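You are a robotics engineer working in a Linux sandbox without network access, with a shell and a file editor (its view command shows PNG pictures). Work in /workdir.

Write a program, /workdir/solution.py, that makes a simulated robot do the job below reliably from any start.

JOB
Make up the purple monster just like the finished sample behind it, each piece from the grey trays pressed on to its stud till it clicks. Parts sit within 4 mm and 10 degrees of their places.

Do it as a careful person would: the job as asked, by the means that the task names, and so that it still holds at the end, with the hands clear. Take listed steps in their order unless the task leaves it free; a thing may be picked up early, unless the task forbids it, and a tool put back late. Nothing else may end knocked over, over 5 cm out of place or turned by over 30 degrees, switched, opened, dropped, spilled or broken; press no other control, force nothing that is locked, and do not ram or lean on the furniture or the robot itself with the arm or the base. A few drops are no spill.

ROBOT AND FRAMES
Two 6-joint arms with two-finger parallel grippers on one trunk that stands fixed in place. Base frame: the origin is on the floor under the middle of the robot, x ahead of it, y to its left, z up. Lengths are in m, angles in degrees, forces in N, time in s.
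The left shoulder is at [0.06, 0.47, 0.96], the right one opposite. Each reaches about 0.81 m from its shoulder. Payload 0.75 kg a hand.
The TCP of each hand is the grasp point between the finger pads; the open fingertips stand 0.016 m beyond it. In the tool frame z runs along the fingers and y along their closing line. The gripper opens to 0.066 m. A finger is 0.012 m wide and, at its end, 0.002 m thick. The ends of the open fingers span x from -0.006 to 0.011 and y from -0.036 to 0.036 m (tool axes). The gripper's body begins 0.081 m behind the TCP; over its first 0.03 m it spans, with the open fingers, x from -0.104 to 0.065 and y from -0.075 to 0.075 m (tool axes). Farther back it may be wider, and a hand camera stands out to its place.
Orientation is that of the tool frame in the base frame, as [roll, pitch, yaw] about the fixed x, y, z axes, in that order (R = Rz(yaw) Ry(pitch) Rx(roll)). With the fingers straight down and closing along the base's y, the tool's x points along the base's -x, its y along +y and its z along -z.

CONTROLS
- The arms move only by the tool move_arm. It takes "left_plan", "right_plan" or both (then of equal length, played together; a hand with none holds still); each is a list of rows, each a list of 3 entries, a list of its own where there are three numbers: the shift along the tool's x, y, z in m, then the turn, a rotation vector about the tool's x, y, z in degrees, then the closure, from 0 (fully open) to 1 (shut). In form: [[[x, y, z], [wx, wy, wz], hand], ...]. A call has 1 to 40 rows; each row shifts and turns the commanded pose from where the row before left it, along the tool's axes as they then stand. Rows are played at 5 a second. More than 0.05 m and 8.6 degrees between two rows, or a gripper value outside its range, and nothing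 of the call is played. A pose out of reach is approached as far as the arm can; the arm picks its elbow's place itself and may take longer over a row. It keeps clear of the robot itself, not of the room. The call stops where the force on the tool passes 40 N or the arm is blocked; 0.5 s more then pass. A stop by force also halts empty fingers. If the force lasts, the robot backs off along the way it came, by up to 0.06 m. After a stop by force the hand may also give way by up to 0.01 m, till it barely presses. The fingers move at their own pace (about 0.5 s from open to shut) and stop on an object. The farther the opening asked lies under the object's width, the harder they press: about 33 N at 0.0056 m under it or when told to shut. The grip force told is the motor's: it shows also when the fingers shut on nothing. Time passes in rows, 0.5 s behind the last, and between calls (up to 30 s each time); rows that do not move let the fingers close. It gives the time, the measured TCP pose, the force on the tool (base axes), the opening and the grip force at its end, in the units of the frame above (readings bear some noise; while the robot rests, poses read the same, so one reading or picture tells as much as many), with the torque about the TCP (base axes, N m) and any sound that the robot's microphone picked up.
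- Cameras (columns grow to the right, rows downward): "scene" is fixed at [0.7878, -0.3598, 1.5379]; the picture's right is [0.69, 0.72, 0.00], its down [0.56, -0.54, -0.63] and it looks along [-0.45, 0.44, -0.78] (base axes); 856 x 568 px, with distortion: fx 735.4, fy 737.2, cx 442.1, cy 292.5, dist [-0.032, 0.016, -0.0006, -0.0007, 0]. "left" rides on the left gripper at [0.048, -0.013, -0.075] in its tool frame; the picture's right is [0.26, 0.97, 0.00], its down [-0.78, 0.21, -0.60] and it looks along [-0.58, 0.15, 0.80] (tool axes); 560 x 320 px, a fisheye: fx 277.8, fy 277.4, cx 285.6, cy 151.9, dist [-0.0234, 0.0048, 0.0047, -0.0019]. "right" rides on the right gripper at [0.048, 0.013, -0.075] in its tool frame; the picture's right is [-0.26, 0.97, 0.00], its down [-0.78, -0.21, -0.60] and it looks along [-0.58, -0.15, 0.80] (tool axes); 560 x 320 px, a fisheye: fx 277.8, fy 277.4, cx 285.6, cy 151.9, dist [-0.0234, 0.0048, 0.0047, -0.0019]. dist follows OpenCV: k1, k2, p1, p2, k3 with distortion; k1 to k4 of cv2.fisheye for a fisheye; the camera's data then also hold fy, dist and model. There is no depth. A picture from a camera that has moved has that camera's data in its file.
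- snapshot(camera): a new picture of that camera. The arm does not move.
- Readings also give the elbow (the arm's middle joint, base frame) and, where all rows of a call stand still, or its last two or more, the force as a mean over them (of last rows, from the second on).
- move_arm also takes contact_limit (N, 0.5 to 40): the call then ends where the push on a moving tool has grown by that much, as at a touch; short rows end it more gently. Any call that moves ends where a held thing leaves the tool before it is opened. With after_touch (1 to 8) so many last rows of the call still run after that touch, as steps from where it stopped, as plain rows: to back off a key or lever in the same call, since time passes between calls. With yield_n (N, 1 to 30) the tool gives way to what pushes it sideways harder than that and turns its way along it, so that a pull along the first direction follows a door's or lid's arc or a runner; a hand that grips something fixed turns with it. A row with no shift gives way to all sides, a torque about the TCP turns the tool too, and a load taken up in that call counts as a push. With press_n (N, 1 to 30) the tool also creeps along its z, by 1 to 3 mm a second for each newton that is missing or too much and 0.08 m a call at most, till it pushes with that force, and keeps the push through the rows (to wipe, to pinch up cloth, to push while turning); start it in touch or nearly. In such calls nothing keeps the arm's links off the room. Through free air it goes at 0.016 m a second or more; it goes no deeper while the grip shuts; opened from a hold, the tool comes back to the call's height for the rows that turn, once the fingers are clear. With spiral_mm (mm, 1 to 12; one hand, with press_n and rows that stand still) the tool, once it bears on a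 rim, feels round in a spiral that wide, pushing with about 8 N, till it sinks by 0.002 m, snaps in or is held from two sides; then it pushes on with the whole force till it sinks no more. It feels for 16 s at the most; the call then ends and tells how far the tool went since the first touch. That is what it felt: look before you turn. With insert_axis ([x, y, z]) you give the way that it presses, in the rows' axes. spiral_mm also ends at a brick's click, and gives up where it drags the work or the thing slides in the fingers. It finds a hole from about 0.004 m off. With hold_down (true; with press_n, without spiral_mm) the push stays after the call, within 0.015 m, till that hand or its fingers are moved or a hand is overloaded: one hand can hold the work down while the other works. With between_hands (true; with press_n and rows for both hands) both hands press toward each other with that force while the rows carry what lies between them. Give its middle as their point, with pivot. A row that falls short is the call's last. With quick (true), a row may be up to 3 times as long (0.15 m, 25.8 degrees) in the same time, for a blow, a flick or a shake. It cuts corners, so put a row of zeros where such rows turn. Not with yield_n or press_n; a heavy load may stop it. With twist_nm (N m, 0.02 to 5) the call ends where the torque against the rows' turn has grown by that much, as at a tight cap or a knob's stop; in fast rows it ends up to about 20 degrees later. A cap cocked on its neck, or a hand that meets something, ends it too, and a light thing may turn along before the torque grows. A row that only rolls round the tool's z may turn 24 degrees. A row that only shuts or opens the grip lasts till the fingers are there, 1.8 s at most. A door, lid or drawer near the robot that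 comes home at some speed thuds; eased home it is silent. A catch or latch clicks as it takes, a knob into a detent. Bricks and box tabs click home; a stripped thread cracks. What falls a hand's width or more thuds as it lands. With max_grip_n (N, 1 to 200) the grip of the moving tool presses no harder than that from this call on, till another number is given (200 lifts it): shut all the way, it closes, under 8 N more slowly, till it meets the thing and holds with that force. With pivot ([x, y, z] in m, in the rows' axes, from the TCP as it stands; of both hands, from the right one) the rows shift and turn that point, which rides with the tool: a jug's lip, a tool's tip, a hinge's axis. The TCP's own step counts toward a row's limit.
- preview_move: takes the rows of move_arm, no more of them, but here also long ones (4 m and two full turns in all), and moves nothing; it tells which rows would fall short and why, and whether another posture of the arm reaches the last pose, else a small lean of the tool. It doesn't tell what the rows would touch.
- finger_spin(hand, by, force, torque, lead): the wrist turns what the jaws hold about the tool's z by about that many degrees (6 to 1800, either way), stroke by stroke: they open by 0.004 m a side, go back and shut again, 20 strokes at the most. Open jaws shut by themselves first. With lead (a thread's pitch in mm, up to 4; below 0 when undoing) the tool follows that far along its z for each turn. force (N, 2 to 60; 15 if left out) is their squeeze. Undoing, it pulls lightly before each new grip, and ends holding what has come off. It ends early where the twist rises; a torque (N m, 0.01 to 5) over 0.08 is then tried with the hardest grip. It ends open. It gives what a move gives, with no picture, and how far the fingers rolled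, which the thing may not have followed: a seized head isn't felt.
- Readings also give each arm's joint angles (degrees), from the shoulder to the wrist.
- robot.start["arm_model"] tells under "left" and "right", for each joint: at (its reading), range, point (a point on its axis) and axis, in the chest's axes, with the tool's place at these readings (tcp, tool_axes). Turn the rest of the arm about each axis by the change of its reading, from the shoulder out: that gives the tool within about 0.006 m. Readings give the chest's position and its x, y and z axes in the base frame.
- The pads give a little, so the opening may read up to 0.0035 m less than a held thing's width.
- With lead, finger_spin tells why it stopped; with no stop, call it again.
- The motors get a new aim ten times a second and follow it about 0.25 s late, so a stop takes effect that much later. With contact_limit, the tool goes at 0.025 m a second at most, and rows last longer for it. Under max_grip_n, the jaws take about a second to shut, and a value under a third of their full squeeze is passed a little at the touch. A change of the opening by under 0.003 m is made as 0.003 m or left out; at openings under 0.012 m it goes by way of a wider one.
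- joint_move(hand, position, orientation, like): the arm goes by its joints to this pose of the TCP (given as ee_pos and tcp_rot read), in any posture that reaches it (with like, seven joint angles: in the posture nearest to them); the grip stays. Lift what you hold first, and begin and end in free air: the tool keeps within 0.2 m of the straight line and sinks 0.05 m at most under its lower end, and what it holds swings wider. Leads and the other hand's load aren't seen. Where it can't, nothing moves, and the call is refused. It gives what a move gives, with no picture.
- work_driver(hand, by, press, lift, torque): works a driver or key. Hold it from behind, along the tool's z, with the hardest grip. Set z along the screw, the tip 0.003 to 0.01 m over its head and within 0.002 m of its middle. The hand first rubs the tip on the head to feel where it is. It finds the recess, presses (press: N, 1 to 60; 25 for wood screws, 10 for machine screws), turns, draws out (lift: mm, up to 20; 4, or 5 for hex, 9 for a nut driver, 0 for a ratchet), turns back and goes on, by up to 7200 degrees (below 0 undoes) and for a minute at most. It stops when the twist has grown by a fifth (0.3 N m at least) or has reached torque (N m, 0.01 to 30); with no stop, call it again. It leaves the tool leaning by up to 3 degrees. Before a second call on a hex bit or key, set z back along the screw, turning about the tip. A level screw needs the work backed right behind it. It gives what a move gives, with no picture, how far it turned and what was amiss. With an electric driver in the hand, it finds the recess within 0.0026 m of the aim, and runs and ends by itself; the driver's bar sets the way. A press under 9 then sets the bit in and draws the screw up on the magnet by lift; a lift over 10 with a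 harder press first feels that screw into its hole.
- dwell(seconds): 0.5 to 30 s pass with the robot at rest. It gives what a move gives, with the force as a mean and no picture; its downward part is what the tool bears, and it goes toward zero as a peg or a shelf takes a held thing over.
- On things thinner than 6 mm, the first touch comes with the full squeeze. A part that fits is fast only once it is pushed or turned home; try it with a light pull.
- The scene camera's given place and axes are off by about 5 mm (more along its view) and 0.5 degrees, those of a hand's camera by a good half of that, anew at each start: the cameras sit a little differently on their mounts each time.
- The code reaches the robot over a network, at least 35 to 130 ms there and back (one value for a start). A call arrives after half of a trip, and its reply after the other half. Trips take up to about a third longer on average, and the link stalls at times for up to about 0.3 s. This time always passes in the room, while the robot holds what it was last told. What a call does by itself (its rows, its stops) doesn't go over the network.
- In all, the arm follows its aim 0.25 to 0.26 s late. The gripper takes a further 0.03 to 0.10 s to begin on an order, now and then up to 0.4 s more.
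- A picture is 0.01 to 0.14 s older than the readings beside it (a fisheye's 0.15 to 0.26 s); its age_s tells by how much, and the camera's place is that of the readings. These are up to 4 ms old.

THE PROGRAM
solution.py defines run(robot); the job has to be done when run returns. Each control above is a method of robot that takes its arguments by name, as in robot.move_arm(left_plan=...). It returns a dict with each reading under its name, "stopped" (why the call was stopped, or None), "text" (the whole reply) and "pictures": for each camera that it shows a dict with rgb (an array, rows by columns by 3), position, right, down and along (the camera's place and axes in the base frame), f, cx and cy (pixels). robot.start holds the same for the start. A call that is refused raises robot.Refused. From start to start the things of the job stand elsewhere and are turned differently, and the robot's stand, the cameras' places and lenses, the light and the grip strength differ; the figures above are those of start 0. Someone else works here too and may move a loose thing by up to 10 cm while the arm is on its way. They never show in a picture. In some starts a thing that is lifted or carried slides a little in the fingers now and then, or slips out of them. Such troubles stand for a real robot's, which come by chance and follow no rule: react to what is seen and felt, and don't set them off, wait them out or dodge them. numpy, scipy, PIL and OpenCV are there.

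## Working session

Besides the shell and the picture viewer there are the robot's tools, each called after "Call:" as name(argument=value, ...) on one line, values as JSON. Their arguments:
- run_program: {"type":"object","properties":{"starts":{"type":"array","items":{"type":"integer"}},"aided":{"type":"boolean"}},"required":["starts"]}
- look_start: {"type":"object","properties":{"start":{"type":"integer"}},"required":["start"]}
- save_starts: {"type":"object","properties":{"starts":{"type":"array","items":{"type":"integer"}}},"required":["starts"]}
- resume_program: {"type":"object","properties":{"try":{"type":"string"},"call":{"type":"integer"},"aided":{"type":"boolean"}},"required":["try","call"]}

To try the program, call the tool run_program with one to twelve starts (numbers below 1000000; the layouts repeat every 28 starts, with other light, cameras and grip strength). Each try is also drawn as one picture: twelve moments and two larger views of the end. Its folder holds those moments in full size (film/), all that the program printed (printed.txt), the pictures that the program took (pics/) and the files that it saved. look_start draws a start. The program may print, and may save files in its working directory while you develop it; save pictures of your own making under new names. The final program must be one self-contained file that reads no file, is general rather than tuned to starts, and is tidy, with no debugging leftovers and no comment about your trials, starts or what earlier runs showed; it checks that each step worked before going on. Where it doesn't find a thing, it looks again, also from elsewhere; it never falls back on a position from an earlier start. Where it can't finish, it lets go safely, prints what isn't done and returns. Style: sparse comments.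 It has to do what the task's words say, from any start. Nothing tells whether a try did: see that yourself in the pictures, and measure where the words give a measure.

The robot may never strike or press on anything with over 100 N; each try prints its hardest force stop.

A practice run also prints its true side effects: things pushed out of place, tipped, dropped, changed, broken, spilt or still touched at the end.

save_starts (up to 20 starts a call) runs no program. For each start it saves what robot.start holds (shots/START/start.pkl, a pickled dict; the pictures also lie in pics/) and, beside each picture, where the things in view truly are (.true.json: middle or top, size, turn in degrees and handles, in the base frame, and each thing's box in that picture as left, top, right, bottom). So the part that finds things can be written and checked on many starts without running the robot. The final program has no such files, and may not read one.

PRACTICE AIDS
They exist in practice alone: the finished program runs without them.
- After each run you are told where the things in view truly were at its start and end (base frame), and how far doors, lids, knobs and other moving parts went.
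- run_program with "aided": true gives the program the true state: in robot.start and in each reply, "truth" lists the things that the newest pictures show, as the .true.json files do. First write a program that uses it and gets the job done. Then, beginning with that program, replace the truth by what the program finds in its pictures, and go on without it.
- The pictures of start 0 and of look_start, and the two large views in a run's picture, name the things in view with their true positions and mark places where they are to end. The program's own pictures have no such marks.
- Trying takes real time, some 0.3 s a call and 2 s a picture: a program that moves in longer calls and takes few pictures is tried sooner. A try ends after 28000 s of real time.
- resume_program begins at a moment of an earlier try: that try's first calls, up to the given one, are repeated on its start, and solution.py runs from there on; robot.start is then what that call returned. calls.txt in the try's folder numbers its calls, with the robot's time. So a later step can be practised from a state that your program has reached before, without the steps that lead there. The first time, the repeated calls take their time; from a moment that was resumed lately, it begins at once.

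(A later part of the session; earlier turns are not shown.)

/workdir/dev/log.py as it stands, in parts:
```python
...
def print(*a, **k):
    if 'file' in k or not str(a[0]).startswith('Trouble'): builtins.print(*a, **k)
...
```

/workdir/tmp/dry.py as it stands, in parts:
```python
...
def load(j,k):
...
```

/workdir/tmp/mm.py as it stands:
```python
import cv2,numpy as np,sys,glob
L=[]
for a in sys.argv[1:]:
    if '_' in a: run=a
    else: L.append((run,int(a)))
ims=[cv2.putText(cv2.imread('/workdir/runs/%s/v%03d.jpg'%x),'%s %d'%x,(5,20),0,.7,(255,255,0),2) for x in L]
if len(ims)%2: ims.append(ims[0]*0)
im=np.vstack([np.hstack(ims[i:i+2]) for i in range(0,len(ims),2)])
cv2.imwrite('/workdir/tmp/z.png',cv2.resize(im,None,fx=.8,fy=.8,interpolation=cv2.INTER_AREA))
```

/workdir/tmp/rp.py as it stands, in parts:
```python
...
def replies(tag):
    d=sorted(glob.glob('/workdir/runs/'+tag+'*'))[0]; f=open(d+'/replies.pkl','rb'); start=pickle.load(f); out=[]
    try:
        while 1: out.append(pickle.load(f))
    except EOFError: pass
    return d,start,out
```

Call:
run_program(starts=[135,132,130], aided=true)

```text
start 135: the program ran to its end; ended at 1313 s after 619 calls; force stops 0; side effects: none; picture: runs/039_start135/film.png
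truly, at the start (base frame, m): monster body middle [0.406, 0.2, 0.771], turned 57.0 degrees; monster big eye middle [0.349, -0.131, 0.766], turned -83.0 degrees; monster nose middle [0.342, -0.077, 0.762], turned -83.0 degrees; monster small eye middle [0.248, 0.027, 0.765], turned -83.0 degrees; monster belly button middle [0.255, -0.028, 0.76], turned -83.0 degrees; monster horn middle [0.363, 0.564, 0.765], turned 88.0 degrees; monster ear middle [0.327, 0.037, 0.766], turned -83.0 degrees; monster yellow-handed arm middle [0.285, 0.427, 0.764], turned -89.0 degrees; monster red-footed leg middle [0.282, 0.592, 0.767], turned -89.0 degrees; monster small eye middle [0.262, -0.082, 0.765], turned -83.0 degrees; monster belly button middle [0.269, -0.137, 0.76], turned -83.0 degrees; monster horn middle [0.365, 0.469, 0.765], turned 88.0 degrees; monster ear middle [0.335, -0.022, 0.766], turned -83.0 degrees; monster red-handed arm middle [0.282, 0.537, 0.764], turned -89.0 degrees; monster yellow-footed leg middle [0.285, 0.482, 0.767], turned -89.0 degrees; face tray middle [0.299, -0.052, 0.755], turned -83.0 degrees
truly, at the end (base frame, m): monster body middle [0.313, 0.2, 0.771], turned 166.0 degrees; monster big eye middle [0.302, 0.16, 0.808], turned -70.0 degrees; monster nose middle [0.311, 0.194, 0.804], turned -66.0 degrees; monster small eye middle [0.272, 0.179, 0.807], turned -104.0 degrees; monster belly button middle [0.341, 0.236, 0.801], turned 76.0 degrees; monster horn middle [0.314, 0.104, 0.771], turned -14.0 degrees; monster ear middle [0.234, 0.183, 0.771], turned 76.0 degrees; monster yellow-handed arm middle [0.402, 0.194, 0.771], turned -104.0 degrees; monster red-footed leg middle [0.362, 0.293, 0.771], turned -14.0 degrees;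 monster small eye middle [0.338, 0.162, 0.807], turned -132.0 degrees; monster belly button middle [0.305, 0.245, 0.801], turned 12.0 degrees; monster horn middle [0.266, 0.117, 0.771], turned 166.0 degrees; monster ear middle [0.374, 0.147, 0.771], turned -104.0 degrees; monster red-handed arm middle [0.232, 0.237, 0.771], turned 76.0 degrees; monster yellow-footed leg middle [0.314, 0.305, 0.771], turned -14.0 degrees; limb tray middle [0.312, 0.508, 0.755], turned -89.0 degrees
All pieces are on.

start 132: the program ran to its end; ended at 1477 s after 702 calls; force stops 0; side effects: none; picture: runs/039_start132/film.png
truly, at the start (base frame, m): monster body middle [0.41, 0.211, 0.771], turned 38.0 degrees; monster big eye middle [0.395, -0.204, 0.766], turned -97.0 degrees; monster nose middle [0.401, -0.15, 0.762], turned -97.0 degrees; monster small eye middle [0.335, -0.026, 0.765], turned -97.0 degrees; monster belly button middle [0.328, -0.081, 0.76], turned -97.0 degrees; monster horn middle [0.44, 0.576, 0.765], turned 85.0 degrees; monster ear middle [0.414, -0.035, 0.766], turned -97.0 degrees; monster yellow-handed arm middle [0.355, 0.443, 0.764], turned -91.0 degrees; monster red-footed leg middle [0.361, 0.608, 0.767], turned -91.0 degrees; monster small eye middle [0.322, -0.135, 0.765], turned -97.0 degrees; monster belly button middle [0.316, -0.19, 0.76], turned -97.0 degrees; monster horn middle [0.438, 0.481, 0.765], turned 85.0 degrees; monster ear middle [0.407, -0.095, 0.766], turned -97.0 degrees; monster red-handed arm middle [0.358, 0.553, 0.764], turned -91.0 degrees; monster yellow-footed leg middle [0.358, 0.498, 0.767], turned -91.0 degrees; face tray middle [0.365, -0.115, 0.755], turned -97.0 degrees
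truly, at the end (base frame, m): monster body middle [0.369, 0.14, 0.771], turned 161.0 degrees; monster big eye middle [0.356, 0.101, 0.808], turned -114.0 degrees; monster nose middle [0.368, 0.134, 0.804], turned -116.0 degrees; monster small eye middle [0.392, 0.1, 0.807], turned -71.0 degrees; monster belly button middle [0.401, 0.173, 0.801], turned -107.0 degrees; monster horn middle [0.316, 0.06, 0.771], turned 161.0 degrees; monster ear middle [0.427, 0.082, 0.771], turned -109.0 degrees; monster yellow-handed arm middle [0.458, 0.127, 0.771], turned -109.0 degrees; monster red-footed leg middle [0.426, 0.229, 0.771], turned -19.0 degrees; monster small eye middle [0.328, 0.122, 0.807], turned -81.0 degrees; monster belly button middle [0.365, 0.185, 0.801], turned -19.0 degrees; monster horn middle [0.364, 0.044, 0.771], turned 161.0 degrees; monster ear middle [0.289, 0.129, 0.771], turned 71.0 degrees; monster red-handed arm middle [0.291, 0.183, 0.771], turned 71.0 degrees; monster yellow-footed leg middle [0.378, 0.245, 0.771], turned -19.0 degrees; limb tray middle [0.387, 0.522, 0.755], turned -91.0 degrees
All pieces are on.

start 130: the program ran to its end; ended at 1311 s after 639 calls; force stops 0; side effects: none; picture: runs/039_start130/film.png
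truly, at the start (base frame, m): monster body middle [0.339, 0.208, 0.771], turned 147.0 degrees; monster big eye middle [0.375, -0.16, 0.766], turned -95.0 degrees; monster nose middle [0.38, -0.105, 0.762], turned -95.0 degrees; monster small eye middle [0.311, 0.017, 0.765], turned -95.0 degrees; monster belly button middle [0.306, -0.038, 0.76], turned -95.0 degrees; monster horn middle [0.43, 0.583, 0.765], turned 89.0 degrees; monster ear middle [0.39, 0.01, 0.766], turned -95.0 degrees; monster yellow-handed arm middle [0.357, 0.444, 0.764], turned -87.0 degrees; monster red-footed leg middle [0.349, 0.609, 0.767], turned -87.0 degrees; monster small eye middle [0.301, -0.093, 0.765], turned -95.0 degrees; monster belly button middle [0.296, -0.148, 0.76], turned -95.0 degrees; monster horn middle [0.436, 0.488, 0.765], turned 89.0 degrees; monster ear middle [0.385, -0.05, 0.766], turned -95.0 degrees; monster red-handed arm middle [0.35, 0.554, 0.764], turned -87.0 degrees; monster yellow-footed leg middle [0.355, 0.499, 0.767], turned -87.0 degrees; face tray middle [0.343, -0.071, 0.755], turned -95.0 degrees
truly, at the end (base frame, m): monster body middle [0.349, 0.178, 0.771], turned 163.0 degrees; monster nose middle [0.347, 0.172, 0.804], turned -82.0 degrees; monster small eye middle [0.307, 0.159, 0.807], turned -86.0 degrees; monster belly button middle [0.379, 0.212, 0.801], turned -107.0 degrees; monster ear middle [0.269, 0.165, 0.771], turned 73.0 degrees; monster yellow-handed arm middle [0.437, 0.167, 0.771], turned -107.0 degrees; monster red-footed leg middle [0.403, 0.268, 0.771], turned -17.0 degrees; monster small eye middle [0.372, 0.139, 0.807], turned -84.0 degrees; monster belly button middle [0.343, 0.224, 0.801], turned -108.0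 degrees; monster horn middle [0.297, 0.097, 0.771], turned 163.0 degrees; monster red-handed arm middle [0.27, 0.219, 0.771], turned 73.0 degrees; monster yellow-footed leg middle [0.355, 0.283, 0.771], turned -17.0 degrees; limb tray middle [0.381, 0.525, 0.755], turned -87.0 degrees; rubber stamp middle [0.525, -0.45, 0.789], turned 0.0 degrees; yarn oddment middle [0.52, 0.55, 0.766], turned -90.0 degrees; knitted eye middle [0.51, -0.365, 0.764], turned 10.0 degrees
All pieces are on.
```

```bash
cd /workdir && cat src/f_sight.py; cat src/b_vision.py
```

```text
# ---------------------------------------------------------------- sight

def square(reach, cell):
    offsets = np.arange(-int(reach / cell), int(reach / cell) + 1) * cell
    return np.stack(np.meshgrid(offsets, offsets, [0]), -1)[:, :, 0]


def stamp(P, half):
    """The filled outline of points, in a square of cells around the origin."""
    outline = cv2.convexHull(((P[:, :2] + half) * 16).astype(np.int32))
    return cv2.fillConvexPoly(np.zeros((2 * half + 1,) * 2, np.float32), outline, 1, shift=4)


class Sight:
    """Sets the belief by one picture. Parts are (frame, solid, place of the solid in the frame)."""

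    def __init__(self, view, camera, parts):
        self.view, self.camera, self.parts = view, camera, parts
        self.belief = camera.belief
        self.support = {}

    def places(self):
        lens = inverse(self.camera.world)
        frames = {frame: lens @ frame.world for frame in {part[0] for part in self.parts}}
        self.placed = [frames[frame] @ place for frame, _, place in self.parts]
        self.centres = np.array([apply(T, part[1].centre) for part, T in zip(self.parts, self.placed)])
        self.radii = np.array([part[1].radius for part in self.parts])
        return self.placed

    def in_sight(self, index):
        """The stretches of a part's outline that the picture should show."""
        (frame, solid, _), T, centre = self.parts[index], self.placed[index], self.centres[index]
        reach = solid.radius / norm(centre) * self.view.focus[0]
        if not solid.faces(-unit(centre) @ T[:3, :3]) or not self.view.within(self.view.project(centre), -reach):
            return np.zeros((0, 3)), np.zeros((0, 2)), np.zeros((0, 2))
        X, U, N = self.view.outline(solid, T)
        Y = apply(T, X)
        ok = self.view.within(U) & (Y[:, 2] > 0.3 * norm(Y))
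        if solid.colours == ('dark',):
            ok &= X[:, 2] > -22 * MM
        gaps = norm(np.cross(unit(centre), self.centres)) - solid.radius * norm(self.centres) / norm(centre)
        for k in np.flatnonzero(gaps < self.radii + 0.005):
            owner, other, _ = self.parts[k]
            if k != index and ok.any() and other.colours != ('grey',):
                back = inverse(self.placed[k])
                soft = other is CUSHION or (owner is frame and other.facing is None)
                blends = other.colours == ('dark',) or other.colours[:1] == solid.colours[:1]
                ok[ok] = ~other.hides(back[:3, 3], apply(back, Y[ok]), -1.5 * MM if soft else 1 * MM, blends)
        return X[ok], U[ok], N[ok]

    def information(self, frame, X, M, noise, N=None, softness=1e3):
        """The information in points X of a frame that lie on the planes M through the lens."""
        lens, lens_moves = self.linear(self.camera)
        T, moves = self.linear(frame)
        X, M = apply(T, X), M @ lens[:3, :3].T
        scale = self.view.focus[0] / norm(X - lens[:3, 3])
        r = ((X - lens[:3, 3]) * M).sum(1) * scale
        A = np.c_[np.cross(X, M), M] * scale[:, None]
        weight = 1 / (1 + (r / softness) ** 2) / noise ** 2
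        if N is not None:
            # An outline may as a whole look a little swollen or shifted.
            weight *= min(1, 60 / len(r))
            A = np.c_[A, 0.6 * noise * N, np.full(len(r), 1.2 * noise)]
        H, g = A.T @ (A * weight[:, None]), A.T @ (weight * r)
        if N is not None:
            K = H[:6, 6:] @ np.linalg.inv(H[6:, 6:] + np.eye(3))
            H, g = H[:6, :6] - K @ H[6:, :6], g[:6] - K @ g[6:]
        J = moves - lens_moves
        return J.T @ H @ J, J.T @ g, r

    def linear(self, frame):
        if frame not in self.linears:
            self.linears[frame] = frame.linear()
        return self.linears[frame]

    def capture(self, thing):
        """Finds a thing near where it should be; returns how well it shows there, or None if it is out of sight."""
        self.places()
        self.linears = {}
        index = [k for k, (frame, solid, _) in enumerate(self.parts) if frame is thing and solid in thing.tokens]
        outlines = [(self.parts[k][1], *self.in_sight(k)) for k in index]
        count = sum(len(U) for _, _, U, _ in outlines)
        size = outlines[0][0].radius / norm(self.centres[index[0]]) * self.view.focus[0]
        if count < np.clip(0.7 * size, 12, 50):
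            return None
        outlines = [outline for outline in outlines if len(outline[1]) >= 6]
        middle = np.concatenate([X for _, X, _, _ in outlines]).mean(0)
        at = self.view.project(apply(self.placed[index[0]], middle))
        (lens, lens_moves), (world, moves) = self.linear(self.camera), self.linear(thing)
        M = self.view.planes(np.array([at, at]), np.eye(2)) @ lens[:3, :3].T
        point = apply(world, middle)
        A = np.c_[np.cross(point, M), M] @ (moves - lens_moves) * self.view.focus[0] / norm(point - lens[:3, 3])
        depth = np.clip(0.15 * size, 2, 10)
        S = A @ self.belief.P @ A.T + (1 + 0.3 * depth) ** 2 * np.eye(2)
        span = np.minimum(3.5 * np.sqrt(np.diag(S)) + 2 * depth, 110)
        shifts = np.stack(np.meshgrid(*[np.linspace(-s, s, 2 * int(min(s, 24)) + 1) for s in span]), -1).reshape(-1, 2)
        few = slice(None, None, 1 + count // 70)
        score = np.mean([self.view.match(solid.colours, U[few], N[few], shifts, min(depth, 2 + len(U) / 12))
                         for solid, _, U, N in outlines], 0)
        surprise = np.einsum('ij,jk,ik->i', shifts, np.linalg.inv(S), shifts)
        best = np.argmax(score - 0.05 * np.log1p(surprise))
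        if score[best] > SEEN and (surprise[best] > 8 or np.trace(S) > 30):
            if surprise[best] > 8:
                thing.doubt(6, 8)

            def measure(_):
                self.linears = {}
                return self.information(thing, np.array([middle, middle]), M, 1 + 0.3 * depth)[:2]

            M = self.view.planes(np.array([at, at]) + shifts[best], np.eye(2))
            self.belief.fit(measure, 2)
        return score[best]

    def refine(self, frames):
        """Fits the outlines of these frames; support then holds for each solid how many points were due and fit."""
        reaches, found = (8, 8, 5, 5, 3, 3), []

        def measure(k):
            if k % 2 == 0:
                self.places()
                found.clear()
                for index, (frame, solid, place) in enumerate(self.parts):
                    if frame in frames and solid.colours:
                        X, U, N = self.in_sight(index)
                        if len(X) >= 4:
                            fuzz = solid.fuzz * self.view.focus[0] / norm(apply(self.placed[index], X)).mean()
                            noise = max(solid.noise, fuzz)
                            mark = solid.facing is not None
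                            reach = min(reaches[k], 4) if mark else reaches[k] + 2 * (noise - solid.noise)
                            E, ok = self.view.edges(solid.colours, U, N, reach)
                            found.append((frame, solid, apply(place, X[ok]), E[ok], N[ok], len(X), noise))
            H, g = np.zeros_like(self.belief.P), np.zeros(len(self.belief.P))
            self.support, self.linears = {}, {}
            for frame, solid, X, E, N, due, noise in found:
                self.support[frame, solid] = due, 0
                if len(X) >= max(4, 0.25 * due):
                    dH, dg, r = self.information(frame, X, self.view.planes(E, N), noise, N, noise * reaches[k] / 2)
                    H, g = H + dH, g + dg
                    self.support[frame, solid] = due, (np.abs(r) < 1 + 2 * noise - solid.noise).sum()
            return H, g

        self.belief.fit(measure, len(reaches))

    def agreement(self, thing):
        """The shares of a thing's main outlines and of its marks that fit, where enough of them was due."""
        shares = []
        for mark in (False, True):
            counts = [n for (frame, solid), n in self.support.items()
                      if frame is thing and mark == (solid.facing is not None)]
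            due, fit = np.sum(counts + [(0, 0)], 0)
            if due >= (40 if isinstance(thing, Body) else 10):
                shares.append(fit / due)
        return shares

    def pixels(self, thing, X):
        """The pixels of a square grid of points, and where nothing else would hide the thing."""
        Y = apply(inverse(self.camera.world), X)
        U = self.view.project(Y)
        plain = self.view.within(U, 2) & (Y[..., 2] > 0.4 * norm(Y))
        coarse, ok = Y[::2, ::2], plain[::2, ::2].copy()
        for (frame, solid, _), T in zip(self.parts, self.places()):
            beneath = solid.colours == ('grey',) and not isinstance(thing, Tray)
            if frame is not thing and solid.facing is None and not beneath and ok.any():
                back = inverse(T)
                ok[ok] = ~solid.hides(back[:3, 3], apply(back, coarse[ok]), 1.5 * MM, solid is not CUSHION)
        return U, plain & np.kron(ok, np.ones((2, 2), bool))[:len(X), :len(X)]

    def locate(self, thing, centre, reach, penalty):
        """Searches a level square for a thing in any of its postures; gives a score and the place of its anchor."""
        extent = 1.5 * max(norm(solid.centre - thing.anchor) + solid.radius for solid in thing.pattern)
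        X = centre + square(reach + extent, thing.cell)
        U, plain = self.pixels(thing, X)
        toward = unit(self.camera.world[:3, 3] - centre)
        half = int(extent / thing.cell)
        maps = {}
        for colours in {solid.colours for solid in thing.pattern}:
            layers = [sample(field, U) for field in self.view.fields(colours)]
            if colours[0] in ('white', 'black'):
                box = np.ones((int((0.04 if colours[0] == 'white' else 0.014) / thing.cell),) * 2, np.uint8)
                layers = [np.minimum(cv2.morphologyEx(layer, cv2.MORPH_TOPHAT, box), 1.2) for layer in layers]
            maps[colours] = np.where(plain, np.max(layers, 0), 0.3).astype(np.float32)
        barred = 9.0 * (np.abs(X - centre).max(-1) > reach) + penalty(X)
        best = -np.inf, None, None
        for R in thing.postures:
            score, kernels = -barred, {}
            seen = [solid for solid in thing.pattern if solid.faces(toward @ R)]
            marks = sum(solid.facing is not None for solid in seen)
            for solid in seen:
                P = (solid.points - thing.anchor) @ R.T
                inner = stamp((P - toward * P[:, 2:] / max(toward[2], 0.3)) / thing.cell, half)
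                band = 2 * int(np.clip(0.25 * np.sqrt(inner.sum() / np.pi), 2, 4)) + 1
                outer = cv2.dilate(inner, cv2.getStructuringElement(cv2.MORPH_ELLIPSE, (band, band))) - inner
                weight = 1 / (len(seen) - marks) if solid.facing is None else thing.mark_weight / marks
                kernel = weight * (inner / max(inner.sum(), 1) - outer / max(outer.sum(), 1))
                kernels[solid.colours] = kernels.get(solid.colours, 0) + kernel
                score = score - 0.15 * weight * (solid.facing is not None)
            for colours, kernel in kernels.items():
                score = score + cv2.filter2D(maps[colours], -1, kernel.astype(np.float32))
            if score.max() > best[0]:
                best = score.max(), R, X.reshape(-1, 3)[score.argmax()]
        return best

    def stitches(self, button):
        """The angle of a button's cross about its axis; None if the picture does not show it clearly."""
        rings = revolve([(PROFILES['button'][-1][0], r) for r in (2, 2.7, 3.4, 4.1)], 48)
        T = inverse(self.camera.world) @ button.world
        U = self.view.project(apply(T, square(2.1 * MM, 0.35 * MM).reshape(-1, 1, 3) + rings))
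        in_view = norm(T[:3, 3]) < 0.26 and unit(T[:3, 3]) @ T[:3, 2] < -0.4 and self.view.within(U).all()
        held = button.parent is self.camera.parent
        if in_view and (held or sample(self.view.mask(*button.colours), U).mean() > 0.35):
            waves = np.fft.rfft(1 - sample(self.view.hsv[1], U).reshape(-1, 4, 48).mean(1)) / 48
            wave = waves[np.abs(waves[:, 4]).argmax()]
            if abs(wave[4]) > max(0.025, *np.abs(wave[[1, 2, 3, 5]])):
                return -np.angle(wave[4]) / 4
        return None

    def compare(self, piece):
        """For each posture of a piece, the area (mm2) by which the picture shows its colour and its pupil there."""
        cell, sight_line = 0.5 * MM, piece.middle - self.camera.world[:3, 3]
        A, half = axes_along(unit(sight_line)), int(piece.solids[0].radius / cell) + 6
        grid = square((half + 6) * cell, cell)
        U, plain = self.pixels(piece, piece.middle + grid @ A.T)
        inner, outer = plain & (norm(grid) < 0.35 * piece.width), plain & (norm(grid) > 0.7 * piece.width)
        if min(inner.sum(), outer.sum()) < 100:
            return np.zeros(len(piece.postures))
        layer = max((sample(field, U) for field in self.view.fields(piece.colours)),
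                    key=lambda layer: np.median(layer[inner]) - np.median(layer[outer]))
        colour, dark = 2 * layer - 1, 0 * layer
        if piece.kind in PUPILS:
            on, off = np.median(layer[inner]), np.median(layer[outer])
            colour = np.clip((layer - (on + off) / 2) / max(on - off, 0.5), -0.5, 0.5)
            dark = cv2.morphologyEx(sample(self.view.mask('black'), U), cv2.MORPH_TOPHAT, np.ones((25, 25), np.uint8))
            dark = np.clip(2.5 * dark - 1.5, -1.5, 1.5)
        scores = []
        for R in piece.postures:
            shapes = [(X - piece.anchor) @ R.T @ A for X in (piece.skin, COLLAR, piece.solids[-1].points)]
            wool, collar, pupil = (stamp(P / (1 + P[:, 2:] / norm(sight_line)) / cell, half) for P in shapes)
            away = R[:, 2] @ A[:, 2]
            if piece.kind in PUPILS:
                pupil *= 1 - wool * (away > 0.15)
                wool = np.maximum(wool, collar) * (1 - pupil)
            else:
                wool *= 1 - collar * (away > -0.1)
            fit = sum(cv2.matchTemplate(np.float32(field * plain), shape, cv2.TM_CCORR)
                      for field, shape in ((colour, wool), (dark, pupil)))
            scores.append(fit.max() * (cell / MM) ** 2)
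        return np.array(scores)


# ---------------------------------------------------------------- pictures

# hue, hue tolerance, least saturation
HUES = {'purple': (269, 24, .36), 'teal': (177, 18, .45), 'yellow': (45, 11, .52), 'red': (1, 12, .48),
        'green': (83, 20, .45), 'pink': (335, 14, .40), 'blue': (221, 12, .48), 'orange': (20, 10, .55)}
SEEN = 0.42
NEARBY = np.mgrid[-2:3, -2:3].T
CHROMA = np.array([[1, -1, 0], [.577, .577, -1.155], [.2, .2, .2]], np.float32)


def sample(image, U):
    U = U.astype(np.float32)
    return cv2.remap(image, U[..., 0], U[..., 1], cv2.INTER_LINEAR, borderMode=cv2.BORDER_REPLICATE)


def told_pose(picture):
    axes = np.c_[picture['right'], picture['down'], picture['along']]
    return pose(Rotation.from_matrix(axes).as_matrix(), picture['position'])


class View:
    """One picture with its lens; points are in the camera's frame."""

    def __init__(self, picture):
        self.fisheye = picture.get('model') == 'fisheye'
        self.focus = np.array([picture['f'], picture.get('fy', picture['f'])])
        self.middle = np.array([picture['cx'], picture['cy']])
        self.dist = np.array(picture.get('dist', np.zeros(5)), float)
        self.rgb = cv2.GaussianBlur(picture['rgb'].astype(np.float32) / 255, (0, 0), 0.6)
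        self.hsv = cv2.split(cv2.cvtColor(self.rgb, cv2.COLOR_RGB2HSV))
        self.size = np.array(self.rgb.shape[1::-1])
        self.masks = {}

    def swell(self, angle):
        return 1 + sum(k * angle ** (2 * i + 2) for i, k in enumerate(self.dist[:4]))

    def project(self, Y):
        if self.fisheye:
            r = norm(Y[..., :2]) + 1e-12
            angle = np.minimum(np.arctan2(r, Y[..., 2]), 1.35)
            return self.middle + self.focus * Y[..., :2] * (angle * self.swell(angle) / r)[..., None]
        x = Y[..., :2] / np.maximum(Y[..., 2:], 1e-3)
        r2 = np.minimum((x * x).sum(-1), 1)[..., None]
        skew = self.dist[[3, 2]]
        x = x * (1 + self.dist[0] * r2 + self.dist[1] * r2 ** 2 + 2 * (x @ skew)[..., None]) + r2 * skew
        return self.middle + self.focus * x

    def rays(self, U):
        x = (np.atleast_2d(U) - self.middle) / self.focus
        if self.fisheye:
            angle = r = norm(x) + 1e-12
            for _ in range(5):
                angle = r / self.swell(angle)
            return np.c_[x * (np.sin(angle) / r)[:, None], np.cos(angle)]
        return unit(np.c_[cv2.undistortPoints(x[:, None], np.eye(3), self.dist)[:, 0], np.ones(len(x))])

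    def within(self, U, border=5):
        return ((U > border) & (U < self.size - 1 - border)).all(-1)

    def mask(self, *colours):
        """Where the colours are; for white, pale and black a measure in which a step of 1 is a clear edge."""
        if colours not in self.masks:
            hue, saturation, value = self.hsv
            if len(colours) > 1:
                m = np.max([self.mask(c) for c in colours], 0)
            elif colours[0] == 'not purple':
                m = 1 - self.mask('purple')
            elif colours[0] == 'dark':
                m = (value < 0.5) & (saturation < 0.35)
            elif colours[0] == 'white':
                m = np.log(np.maximum(value * (1 - 1.7 * saturation), 0) + 0.12) / 0.45
            elif colours[0] == 'pale':
                red, _, blue = cv2.split(self.rgb + 0.03)
                m = np.where((saturation < 0.3) & (value > 0.2), np.clip(np.log(blue / red), -0.5, 0.1), -0.5) / 0.2
            elif colours[0] == 'black':
                m = -np.log(value + 0.05) / 0.6
            elif colours[0] == 'grey':
                red, _, blue = cv2.split(self.rgb)
                m = (red < 0.7 * np.percentile(red, 88)) & (red < 1.12 * blue) & (saturation < 0.5)
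            else:
                middle, tolerance, least = HUES[colours[0]]
                m = (np.abs((hue - middle + 180) % 360 - 180) < tolerance) & (saturation > least) & (value > 0.14)
            self.masks[colours] = m.astype(np.float32)
        return self.masks[colours]

    def fields(self, colours):
        """The masks that may show an edge of these colours: white in the shade is only paler than the table."""
        return [self.mask(*colours)] + ([self.mask('pale')] if colours == ('white',) else [])

    def outline(self, solid, T):
        """Points of the solid on its outline, their pixels and the outward normals there."""
        Y = apply(T, solid.points)
        flat = Y @ axes_along(unit(apply(T, solid.centre)))
        if flat[:, 2].min() < 0.005:
            return np.zeros((0, 3)), np.zeros((0, 2)), np.zeros((0, 2))
        ring = cv2.convexHull((1000 * flat[:, :2] / flat[:, 2:]).astype(np.float32), returnPoints=False)[:, 0]
        ring = np.r_[ring, ring[0]]
        run = np.r_[0, np.cumsum(norm(np.diff(unit(Y[ring]), axis=0)))]
        count = int(np.clip(run[-1] * self.focus[0] / 2, 12, 240))
        at = np.arange(count) * run[-1] / count
        X = np.stack([np.interp(at, run, solid.points[ring, k]) for k in range(3)], 1)
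        U = self.project(apply(T, X))
        N = unit(np.roll(U, -1, 0) - np.roll(U, 1, 0))[:, ::-1] * [1, -1]
        return X, U, N * np.sign(((U - U.mean(0)) * N).sum())

    def strips(self, image, U, N, steps):
        P = U[:, None] + N[:, None] * steps[:, None]
        along = (N[:, ::-1] * [-1, 1])[:, None]
        return (sample(image, P - along) + sample(image, P) + sample(image, P + along)) / 3

    def edges(self, colours, U, N, reach):
        """Where the colours end along each normal, to a fraction of a pixel, and which of these are clear."""
        steps = np.arange(-reach - 4, reach + 4.1, 0.5)
        total = np.cumsum([self.strips(field, U, N, steps) for field in self.fields(colours)], -1)
        total, j = np.pad(total, ((0, 0), (0, 0), (1, 0))), np.arange(8, len(steps) - 8)
        score = (2 * total[..., j] - total[..., j - 8] - total[..., j + 8]).max(0) / 8
        best = np.argmax(score / np.maximum(score.max(1), 1)[:, None] - 0.15 * (steps[j] / reach) ** 2, 1)
        E = U + N * (steps[j][best] - 0.25)[:, None]
        for _ in range(2):
            c = self.strips(self.rgb, E, N, np.arange(-4, 4.1, 0.5))
            if colours[0] not in ('white', 'black', 'grey', 'dark'):
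                c = c @ CHROMA.T
            outer = c[:, -4:].mean(1)
            step = c[:, :4].mean(1) - outer
            share = np.einsum('ijk,ik->ij', c[:, 4:-4] - outer[:, None], step) / (norm(step)[:, None] ** 2 + 1e-9)
            E = E + N * (np.clip(share, -0.1, 1.1).sum(1) / 2 - 2.25)[:, None]
        return E, (score[np.arange(len(U)), best] > 0.55) & (norm(step) > 0.06) & self.within(E)

    def planes(self, E, N):
        """Normals of the planes through the lens that touch the outline at E."""
        M = unit(np.cross(self.rays(E), self.rays(E + N[:, ::-1] * [-1, 1])))
        return M * np.sign((M * self.rays(E + N)).sum(1))[:, None]

    def match(self, colours, U, N, shifts, depth):
        """How well an outline parts its colours from the rest, at each shift."""
        P = U[None] + shifts[:, None]
        steps = [sample(field, P - N * depth) - sample(field, P + N * depth) for field in self.fields(colours)]
        return (np.clip(np.max(steps, 0), -1, 1) * self.within(P, 0)).mean(1)
```

```bash
cd /workdir && grep -n "TROUBLE" runs/039_start*/log.txt; awk '/advance (blue|orange) button/{on=1} /advance (nose|first small|second small|big)/{on=0} on' runs/039_start135/log.txt | grep -v "locate\|pushed\|weak\|take_hold\|found" | cut -c1-170
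```

```text
runs/039_start135/log.txt:63:  27    TROUBLE the body is not where it was
 407 advance blue button False
 410    cross blue button d209 loose world 7 body 21
 410    cross orange button d242 loose world 8 body 23
 410  look 101 right <233 -29 877 h6 t0> tool 0.2 0.1 body 0.2 0.0 0.2s
 410  present blue button
 410  route blue button
 410   -> [left [-2.77 0.349 0 0] True] 0.7s
 410  pick left blue button [-2.77 0.349 0 0]
 414      cross blue button d156 loose world 7 body 21
 414    look 102 left <268 -26 833 h-159 t20> tool 1.0 0.2 body 0.2 -0.0 0.2s
 416      cross blue button d125 loose world 7 body 22
 416    look 103 left <262 -25 799 h-158 t20> tool 0.2 0.1 body 0.1 -0.0 0.1s
 419    arrive [ 0.44  0.84 -0.41] 2
 422     waves -0.71 0.00 [36 15  8 23  6] own -25
 422     cross blue button d102 held
 422   look 104 left <263 -26 815 h-159 t20> tool 0.2 0.0 body 0.0 -0.0 held [-0.05 -0.08  0.21] 0.5 misfit [ 12.1  273.48   0.49] 0.2s
 422   in hand [ 4.69 -0.08 18.72] [-0.33  0.   -0.95] w 0.0189
 422  press_on left blue button
 424     waves -0.72 0.14 [23 11 18 56  8] own -25
 424     cross blue button d102 held world -10 body 5
 424   look 105 left <337 233 858 h-0 t19> tool 0.3 0.1 body 0.4 -0.1 held [-0.   -0.09  0.37] 0.8 misfit [ 3.07  2.58 43.83] 0.2s
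 426     waves -0.72 0.11 [10 10  4 52 15] own -26
 426     cross blue button d102 held world -15 body -1
 426   look 106 left <338 233 860 h-5 t19> tool 0.3 0.1 body 0.2 -0.0 held [-0.03 -0.04  0.12] 0.3 misfit [ 2.71  2.63 45.1 ] 0.3s
 428     waves -0.72 0.15 [15 11  8 50  9] own -25
 428     cross blue button d102 held world -14 body 1
 428   look 107 left <342 234 834 h-5 t19> tool 0.1 0.1 body 0.0 -0.1 held [0.04 0.02 0.12] 0.7 misfit [-1.23  0.95 19.28] 0.2s
 430   arrive [ 0.39  0.23 -0.25] 2
 431     waves -0.73 0.33 [13  8 10 54  9] own -25
 431     cross blue button d102 held world -15 body 0
 431   look 108 left <342 235 823 h-5 t18> tool 0.1 0.1 body 0.1 0.1 held [-0.    0.01 -0.  ] 0.5 misfit [-0.2  -0.34  8.67] 0.2s
 431   push left blue button
 434    -> True 0.0s
 434   withdraw left blue button
 438      cross blue button d141 on world -15 body 0
 438    look 109 left <334 234 858 h-5 t19> tool 0.5 0.1 body 0.9 -0.1 0.3s
 438 advance orange button False
 441    cross orange button d205 loose world 8 body 23
 441  look 110 right <245 -134 872 h-2 t0> tool 0.6 0.1 body 0.4 -0.1 0.2s
 441  present orange button
 441  route orange button
 441   -> [right [0.224 0 0 0] False] 0.8s
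 441  pick right orange button [0.224 0 0 0]
 443      cross orange button d157 loose world 7 body 22
 443    look 111 right <273 -137 830 h13 t0> tool 0.3 0.0 body 0.1 -0.0 0.1s
 445      cross orange button d125 loose world 7 body 22
 445    look 112 right <273 -136 797 h13 t0> tool 0.1 0.0 body 0.0 -0.0 0.1s
 448    arrive [-0.09 -0.38  0.41] 2
 451     waves -0.90 0.62 [ 10   6  13 140  23] own -40
 451     cross orange button d103 held world 11 body 26
 451   look 113 right <272 -136 814 h13 t0> tool 0.2 0.0 body 0.1 0.0 held [ 0.16 -0.02 -0.5 ] 0.8 misfit [-62.98 378.54  -0.08] 0.2s
 451   in hand [ 3.13 -0.03 18.94] [ 0.01 -0.   -1.  ] w 0.0183
 451  set_down right orange button
 453     waves -0.91 0.62 [ 13   1  14 145  28] own -40
 453     cross orange button d102 held world -28 body -13
 453   look 114 right <287 -11 812 h63 t0> tool 0.2 0.1 body 0.0 0.0 held [ 0.17  0.03 -0.36] 1.0 misfit [-47.2  255.92  -1.48] 0.2s
 455   arrive [-0.34  0.38  0.2 ] 1
 459     cross orange button d146 loose world -29 body -14
 459   look 115 right <287 -9 819 h63 t1> tool 0.3 0.1 body 0.1 0.3 0.2s
 459 advance orange button False
 461    cross orange button d206 loose world -28 body -14
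 461  look 116 right <263 -12 874 h4 t1> tool 0.2 0.1 body 0.1 -0.1 0.2s
 461  present orange button
 461  route orange button
 461   -> [left [-1.14 0 0 0] True] 0.5s
 461  pick left orange button [-1.14 0 0 0]
 465      cross blue button d259 on
 465      cross orange button d159 loose world -28 body -14
 465    look 117 left <287 -20 835 h-65 t1> tool 0.2 0.0 body 0.1 0.0 0.1s
 467      cross blue button d243 on
 467      cross orange button d126 loose world -29 body -14
 467    look 118 left <285 -17 798 h-65 t0> tool 0.1 0.0 body 0.0 -0.0 0.1s
 469    arrive [-0.83  0.05 -0.64] 1
 472     cross blue button d250 on
 472     waves -0.90 0.62 [ 15  11   7 131  19] own -41
 472     cross orange button d101 held world -31 body -17
 472   look 119 left <285 -19 815 h-65 t0> tool 0.1 0.0 body 0.0 -0.0 held [ 0.05 -0.04 -0.76] 0.9 misfit [-45.69 258.72   3.7 ] 0.1s
 472   in hand [ 2.01 -0.03 16.13] [ 0.04  0.01 -1.  ] w 0.0189
 472  press_on left orange button
 474     cross blue button d158 on
 474     waves -0.90 0.58 [ 11  11  17 122  17] own -40
 474     cross orange button d101 held world -14 body 1
 474   look 120 left <309 241 857 h-49 t2> tool 0.2 0.2 body 0.3 0.1 held [ 0.17  0.01 -0.19] 0.5 misfit [-1.83  1.06 46.49] 0.3s
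 476     cross blue button d137 on
 476     waves -0.90 0.59 [ 10  13  11 119  21] own -39
 476     cross orange button d100 held world -13 body 2
 476   look 121 left <309 243 831 h-48 t2> tool 0.1 0.1 body 0.2 -0.0 held [ 0.09 -0.02 -0.15] 0.8 misfit [-1.72 -1.16 20.49] 0.3s
 477   arrive [ 0.29 -0.46  0.46] 1
 478     cross blue button d129 on
 478     waves -0.89 0.60 [ 14  10  11 120  25] own -39
 478     cross orange button d100 held world -14 body 1
 478   look 122 left <307 242 820 h-49 t2> tool 0.2 0.0 body 0.1 0.0 held [ 0.16 -0.02 -0.18] 0.7 misfit [-0.06  0.37  9.82] 0.3s
 478   push left orange button
 481    -> True 0.0s
 481   withdraw left orange button
 485      cross blue button d159 on world -14 body 0
 485      cross orange button d143 on world 11 body 26
 485    look 123 left <306 241 857 h-48 t1> tool 0.2 0.1 body 0.4 -0.0 0.3s
```

```bash
cd /workdir && cat > tmp/btn.py <<'E'
import pickle,sys
f=open('/workdir/runs/%s/replies.pkl'%sys.argv[1],'rb')
R=[]
try:
    while 1: R.append(pickle.load(f))
except EOFError: pass
a,b=map(int,sys.argv[2].split('-'))
for k in range(a,b+1):
    n,_,r=R[k]
    T=r.get('truth')
    s=[]
    if T:
        for t in (T if isinstance(T,list) else T.values()):
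            if isinstance(t,dict) and ('button' in str(t.get('name',t.get('thing',''))) or 'body' in str(t.get('name',''))): s.append((t.get('middle'),t.get('turn_deg',t.get('turn'))))
    print(k,n,r.get('time_s'),r.get('left_ee_pos'),r.get('left_tcp_rot'),r.get('left_grip_width'),r.get('left_contact_force'),r.get('heard'),s)
if len(sys.argv)>3: print(R[a][2].get('truth'))
E
python tmp/btn.py 039_start135 474-486 x | cut -c1-900
```

```text
474 snapshot None None None None None None [(None, None), (None, None), (None, None)]
475 move_arm 1037.0 [0.3082, 0.2434, 0.8315] [179.1, -2.1, 132.1] 0.0189 [1.8, -0.8, 1.7] None [(None, None), (None, None), (None, None)]
476 snapshot None None None None None None [(None, None), (None, None), (None, None)]
477 move_arm 1039.9 [0.3064, 0.2422, 0.8205] [178.8, -2.0, 131.6] 0.0189 [0.7, -2.4, 1.3] None [(None, None), (None, None), (None, None)]
478 snapshot None None None None None None [(None, None), (None, None), (None, None)]
479 move_arm 1042.2 [0.3061, 0.2428, 0.8131] [178.8, -2.0, 132.1] 0.0192 [0.6, -0.7, 3.0] None [(None, None), (None, None), (None, None)]
480 move_arm 1044.0 [0.306, 0.2427, 0.8122] [178.8, -1.9, 132.0] 0.0192 [2.7, -2.2, 6.5] None [(None, None), (None, None), (None, None)]
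481 move_arm 1045.9 [0.3064, 0.2424, 0.8117] [178.8, -1.8, 132.2] 0.0192 [-0.7, 0.3, 12.5] snap [(None, None), (None, None), (None, None)]
482 move_arm 1047.3 [0.3063, 0.2423, 0.8118] [178.9, -1.8, 132.2] 0.0192 [0.9, -1.6, -0.6] None [(None, None), (None, None), (None, None)]
483 move_arm 1048.8 [0.3061, 0.2422, 0.8119] [179.0, -1.7, 132.0] 0.0291 [2.0, -3.3, -1.2] None [(None, None), (None, None), (None, None)]
484 move_arm 1050.8 [0.3049, 0.2415, 0.8567] [179.2, -1.5, 132.1] 0.0291 [-1.0, 0.8, -2.7] None [(None, None), (None, None), (None, None)]
485 snapshot None None None None None None [(None, None), (None, None), (None, None)]
486 move_arm 1057.4 [0.3397, -0.0751, 0.8384] [-179.6, 10.5, 118.0] 0.0372 [-4.6, 8.1, -0.7] None [(None, None), (None, None), (None, None)]
[{'name': 'monster body', 'centre': [0.312, 0.2, 0.771], 'size': [0.115, 0.14, 0.042], 'yaw': 166.0, 'tilt': 0, 'foot_top_z': [0.75, 0.792]}, {'name': 'monster big eye', 'centre': [0.349, -0.131, 0.766], 'size': [0.025, 0.025, 0.025], 'yaw': -83.0, 'tilt': 0, 'foot_top_z': [0.754, 0.779]}, {'name': 'monster nose', 'centre': [0.342, -0.077, 0.762], 'size': [0.017, 0.017, 0.017], 'yaw': -83.0, 'tilt': 0, 'foot_top_z': [0.754, 0.771]}, {'name': 'monster small eye', 'centre': [0.248, 0.027, 0.765], 'size': [0.019, 0.019, 0.023], 'yaw': -83.0, 'tilt': 0, 'foot_top_z': [0.754, 0.777]}, {'name': 'monster belly button', 'centre': [0.341, 0.236, 0.801], 'size': [0.019, 0.019, 0.012], 'yaw': 76.0, 'tilt': 0, 'foot_top_z': [0.795, 0.807]}, {'name': 'monster horn', 'centre': [0.314, 0.105, 0.771], 'size': [0.021, 0.021, 0.041], 'yaw': -14.0, 'tilt': 90, 'foot_top_z': [0.76, 0.782]}, {'name': 'monste
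```

```bash
cd /workdir && cat > tmp/btn.py <<'E'
import pickle,sys
f=open('/workdir/runs/%s/replies.pkl'%sys.argv[1],'rb')
R=[]
try:
    while 1: R.append(pickle.load(f))
except EOFError: pass
a,b=map(int,sys.argv[2].split('-'))
for k in range(a,b+1):
    n,_,r=R[k]
    s=[(t['centre'],t['yaw'],t['tilt']) for t in r.get('truth') or [] if 'belly' in t['name']]
    print(k,n[:4],r.get('left_grip_width'),r.get('left_grasp_force'),r.get('heard'),s)
E
python tmp/btn.py 039_start135 466-486 | cut -c1-200;  python tmp/btn.py 039_start135 418-438 | cut -c1-200; python tmp/mm.py 039_start135 122 123
```

```text
466 move 0.0397 0.1 None [([0.341, 0.236, 0.801], 76.0, 0), ([0.284, -0.014, 0.76], -29.0, 0)]
467 snap None None None [([0.341, 0.236, 0.801], 76.0, 0), ([0.284, -0.014, 0.76], -29.0, 0)]
468 move 0.0397 0.1 None [([0.341, 0.236, 0.801], 76.0, 0), ([0.284, -0.014, 0.76], -29.0, 0)]
469 move 0.0397 0.0 None [([0.341, 0.236, 0.801], 76.0, 0), ([0.284, -0.014, 0.76], -29.0, 0)]
470 move 0.0189 32.7 None [([0.341, 0.236, 0.801], 76.0, 0), ([0.284, -0.014, 0.761], -29.0, 2)]
471 move 0.0189 33.1 None [([0.341, 0.236, 0.801], 76.0, 0), ([0.284, -0.016, 0.805], -29.0, 2)]
472 snap None None None [([0.341, 0.236, 0.801], 76.0, 0), ([0.284, -0.016, 0.805], -29.0, 2)]
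473 move 0.0189 32.9 None [([0.341, 0.236, 0.801], 76.0, 0), ([0.306, 0.244, 0.847], -13.0, 2)]
474 snap None None None [([0.341, 0.236, 0.801], 76.0, 0), ([0.306, 0.244, 0.847], -13.0, 2)]
475 move 0.0189 33.1 None [([0.341, 0.236, 0.801], 76.0, 0), ([0.307, 0.246, 0.821], -12.0, 3)]
476 snap None None None [([0.341, 0.236, 0.801], 76.0, 0), ([0.307, 0.246, 0.821], -12.0, 3)]
477 move 0.0189 33.1 None [([0.341, 0.236, 0.801], 76.0, 0), ([0.305, 0.245, 0.81], -13.0, 3)]
478 snap None None None [([0.341, 0.236, 0.801], 76.0, 0), ([0.305, 0.245, 0.81], -13.0, 3)]
479 move 0.0192 33.3 None [([0.341, 0.236, 0.801], 76.0, 0), ([0.304, 0.246, 0.803], 12.0, 6)]
480 move 0.0192 32.8 None [([0.341, 0.236, 0.801], 76.0, 0), ([0.304, 0.246, 0.802], 12.0, 6)]
481 move 0.0192 33.1 snap [([0.341, 0.236, 0.801], 76.0, 0), ([0.305, 0.245, 0.801], 11.0, 5)]
482 move 0.0192 32.2 None [([0.341, 0.236, 0.801], 76.0, 0), ([0.305, 0.245, 0.801], 11.0, 5)]
483 move 0.0291 0.1 None [([0.341, 0.236, 0.801], 76.0, 0), ([0.304, 0.246, 0.801], 12.0, 0)]
484 move 0.0291 0.1 None [([0.341, 0.236, 0.801], 76.0, 0), ([0.304, 0.246, 0.801], 12.0, 0)]
485 snap None None None [([0.341, 0.236, 0.801], 76.0, 0), ([0.304, 0.246, 0.801], 12.0, 0)]
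486 move 0.0372 0.0 None [([0.341, 0.236, 0.801], 76.0, 0), ([0.304, 0.246, 0.801], 12.0, 0)]
418 move 0.0397 0.0 None [([0.255, -0.028, 0.76], -83.0, 0), ([0.269, -0.137, 0.76], -83.0, 0)]
419 move 0.0397 0.1 None [([0.255, -0.028, 0.76], -83.0, 0), ([0.269, -0.137, 0.76], -83.0, 0)]
420 move 0.0189 32.9 None [([0.255, -0.026, 0.76], -80.0, 0), ([0.269, -0.137, 0.76], -83.0, 0)]
421 move 0.0189 32.9 None [([0.262, -0.026, 0.802], -79.0, 1), ([0.269, -0.137, 0.76], -83.0, 0)]
422 snap None None None [([0.262, -0.026, 0.802], -79.0, 1), ([0.269, -0.137, 0.76], -83.0, 0)]
423 move 0.0189 33.3 None [([0.338, 0.234, 0.845], 79.0, 1), ([0.269, -0.137, 0.76], -83.0, 0)]
424 snap None None None [([0.338, 0.234, 0.845], 79.0, 1), ([0.269, -0.137, 0.76], -83.0, 0)]
425 move 0.0189 33.5 None [([0.339, 0.234, 0.846], 75.0, 2), ([0.269, -0.137, 0.76], -83.0, 0)]
426 snap None None None [([0.339, 0.234, 0.846], 75.0, 2), ([0.269, -0.137, 0.76], -83.0, 0)]
427 move 0.0189 33.1 None [([0.343, 0.235, 0.821], 75.0, 2), ([0.269, -0.137, 0.76], -83.0, 0)]
428 snap None None None [([0.343, 0.235, 0.821], 75.0, 2), ([0.269, -0.137, 0.76], -83.0, 0)]
429 move 0.0189 33.5 None [([0.342, 0.235, 0.81], 75.0, 3), ([0.269, -0.137, 0.76], -83.0, 0)]
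430 move 0.0189 33.5 None [([0.342, 0.236, 0.81], 74.0, 2), ([0.269, -0.137, 0.76], -83.0, 0)]
431 snap None None None [([0.342, 0.236, 0.81], 75.0, 2), ([0.269, -0.137, 0.76], -83.0, 0)]
432 move 0.0189 33.2 None [([0.342, 0.236, 0.806], 75.0, 3), ([0.269, -0.137, 0.76], -83.0, 0)]
433 move 0.0189 32.8 None [([0.341, 0.236, 0.802], 75.0, 3), ([0.269, -0.137, 0.76], -83.0, 0)]
434 move 0.0189 32.8 snap [([0.341, 0.236, 0.801], 76.0, 2), ([0.269, -0.137, 0.76], -83.0, 0)]
435 move 0.0189 33.0 None [([0.341, 0.236, 0.801], 76.0, 2), ([0.269, -0.137, 0.76], -83.0, 0)]
436 move 0.0288 0.1 None [([0.341, 0.236, 0.801], 76.0, 0), ([0.269, -0.137, 0.76], -83.0, 0)]
437 move 0.0288 0.0 None [([0.341, 0.236, 0.801], 76.0, 0), ([0.269, -0.137, 0.76], -83.0, 0)]
438 snap None None None [([0.341, 0.236, 0.801], 76.0, 0), ([0.269, -0.137, 0.76], -83.0, 0)]
```

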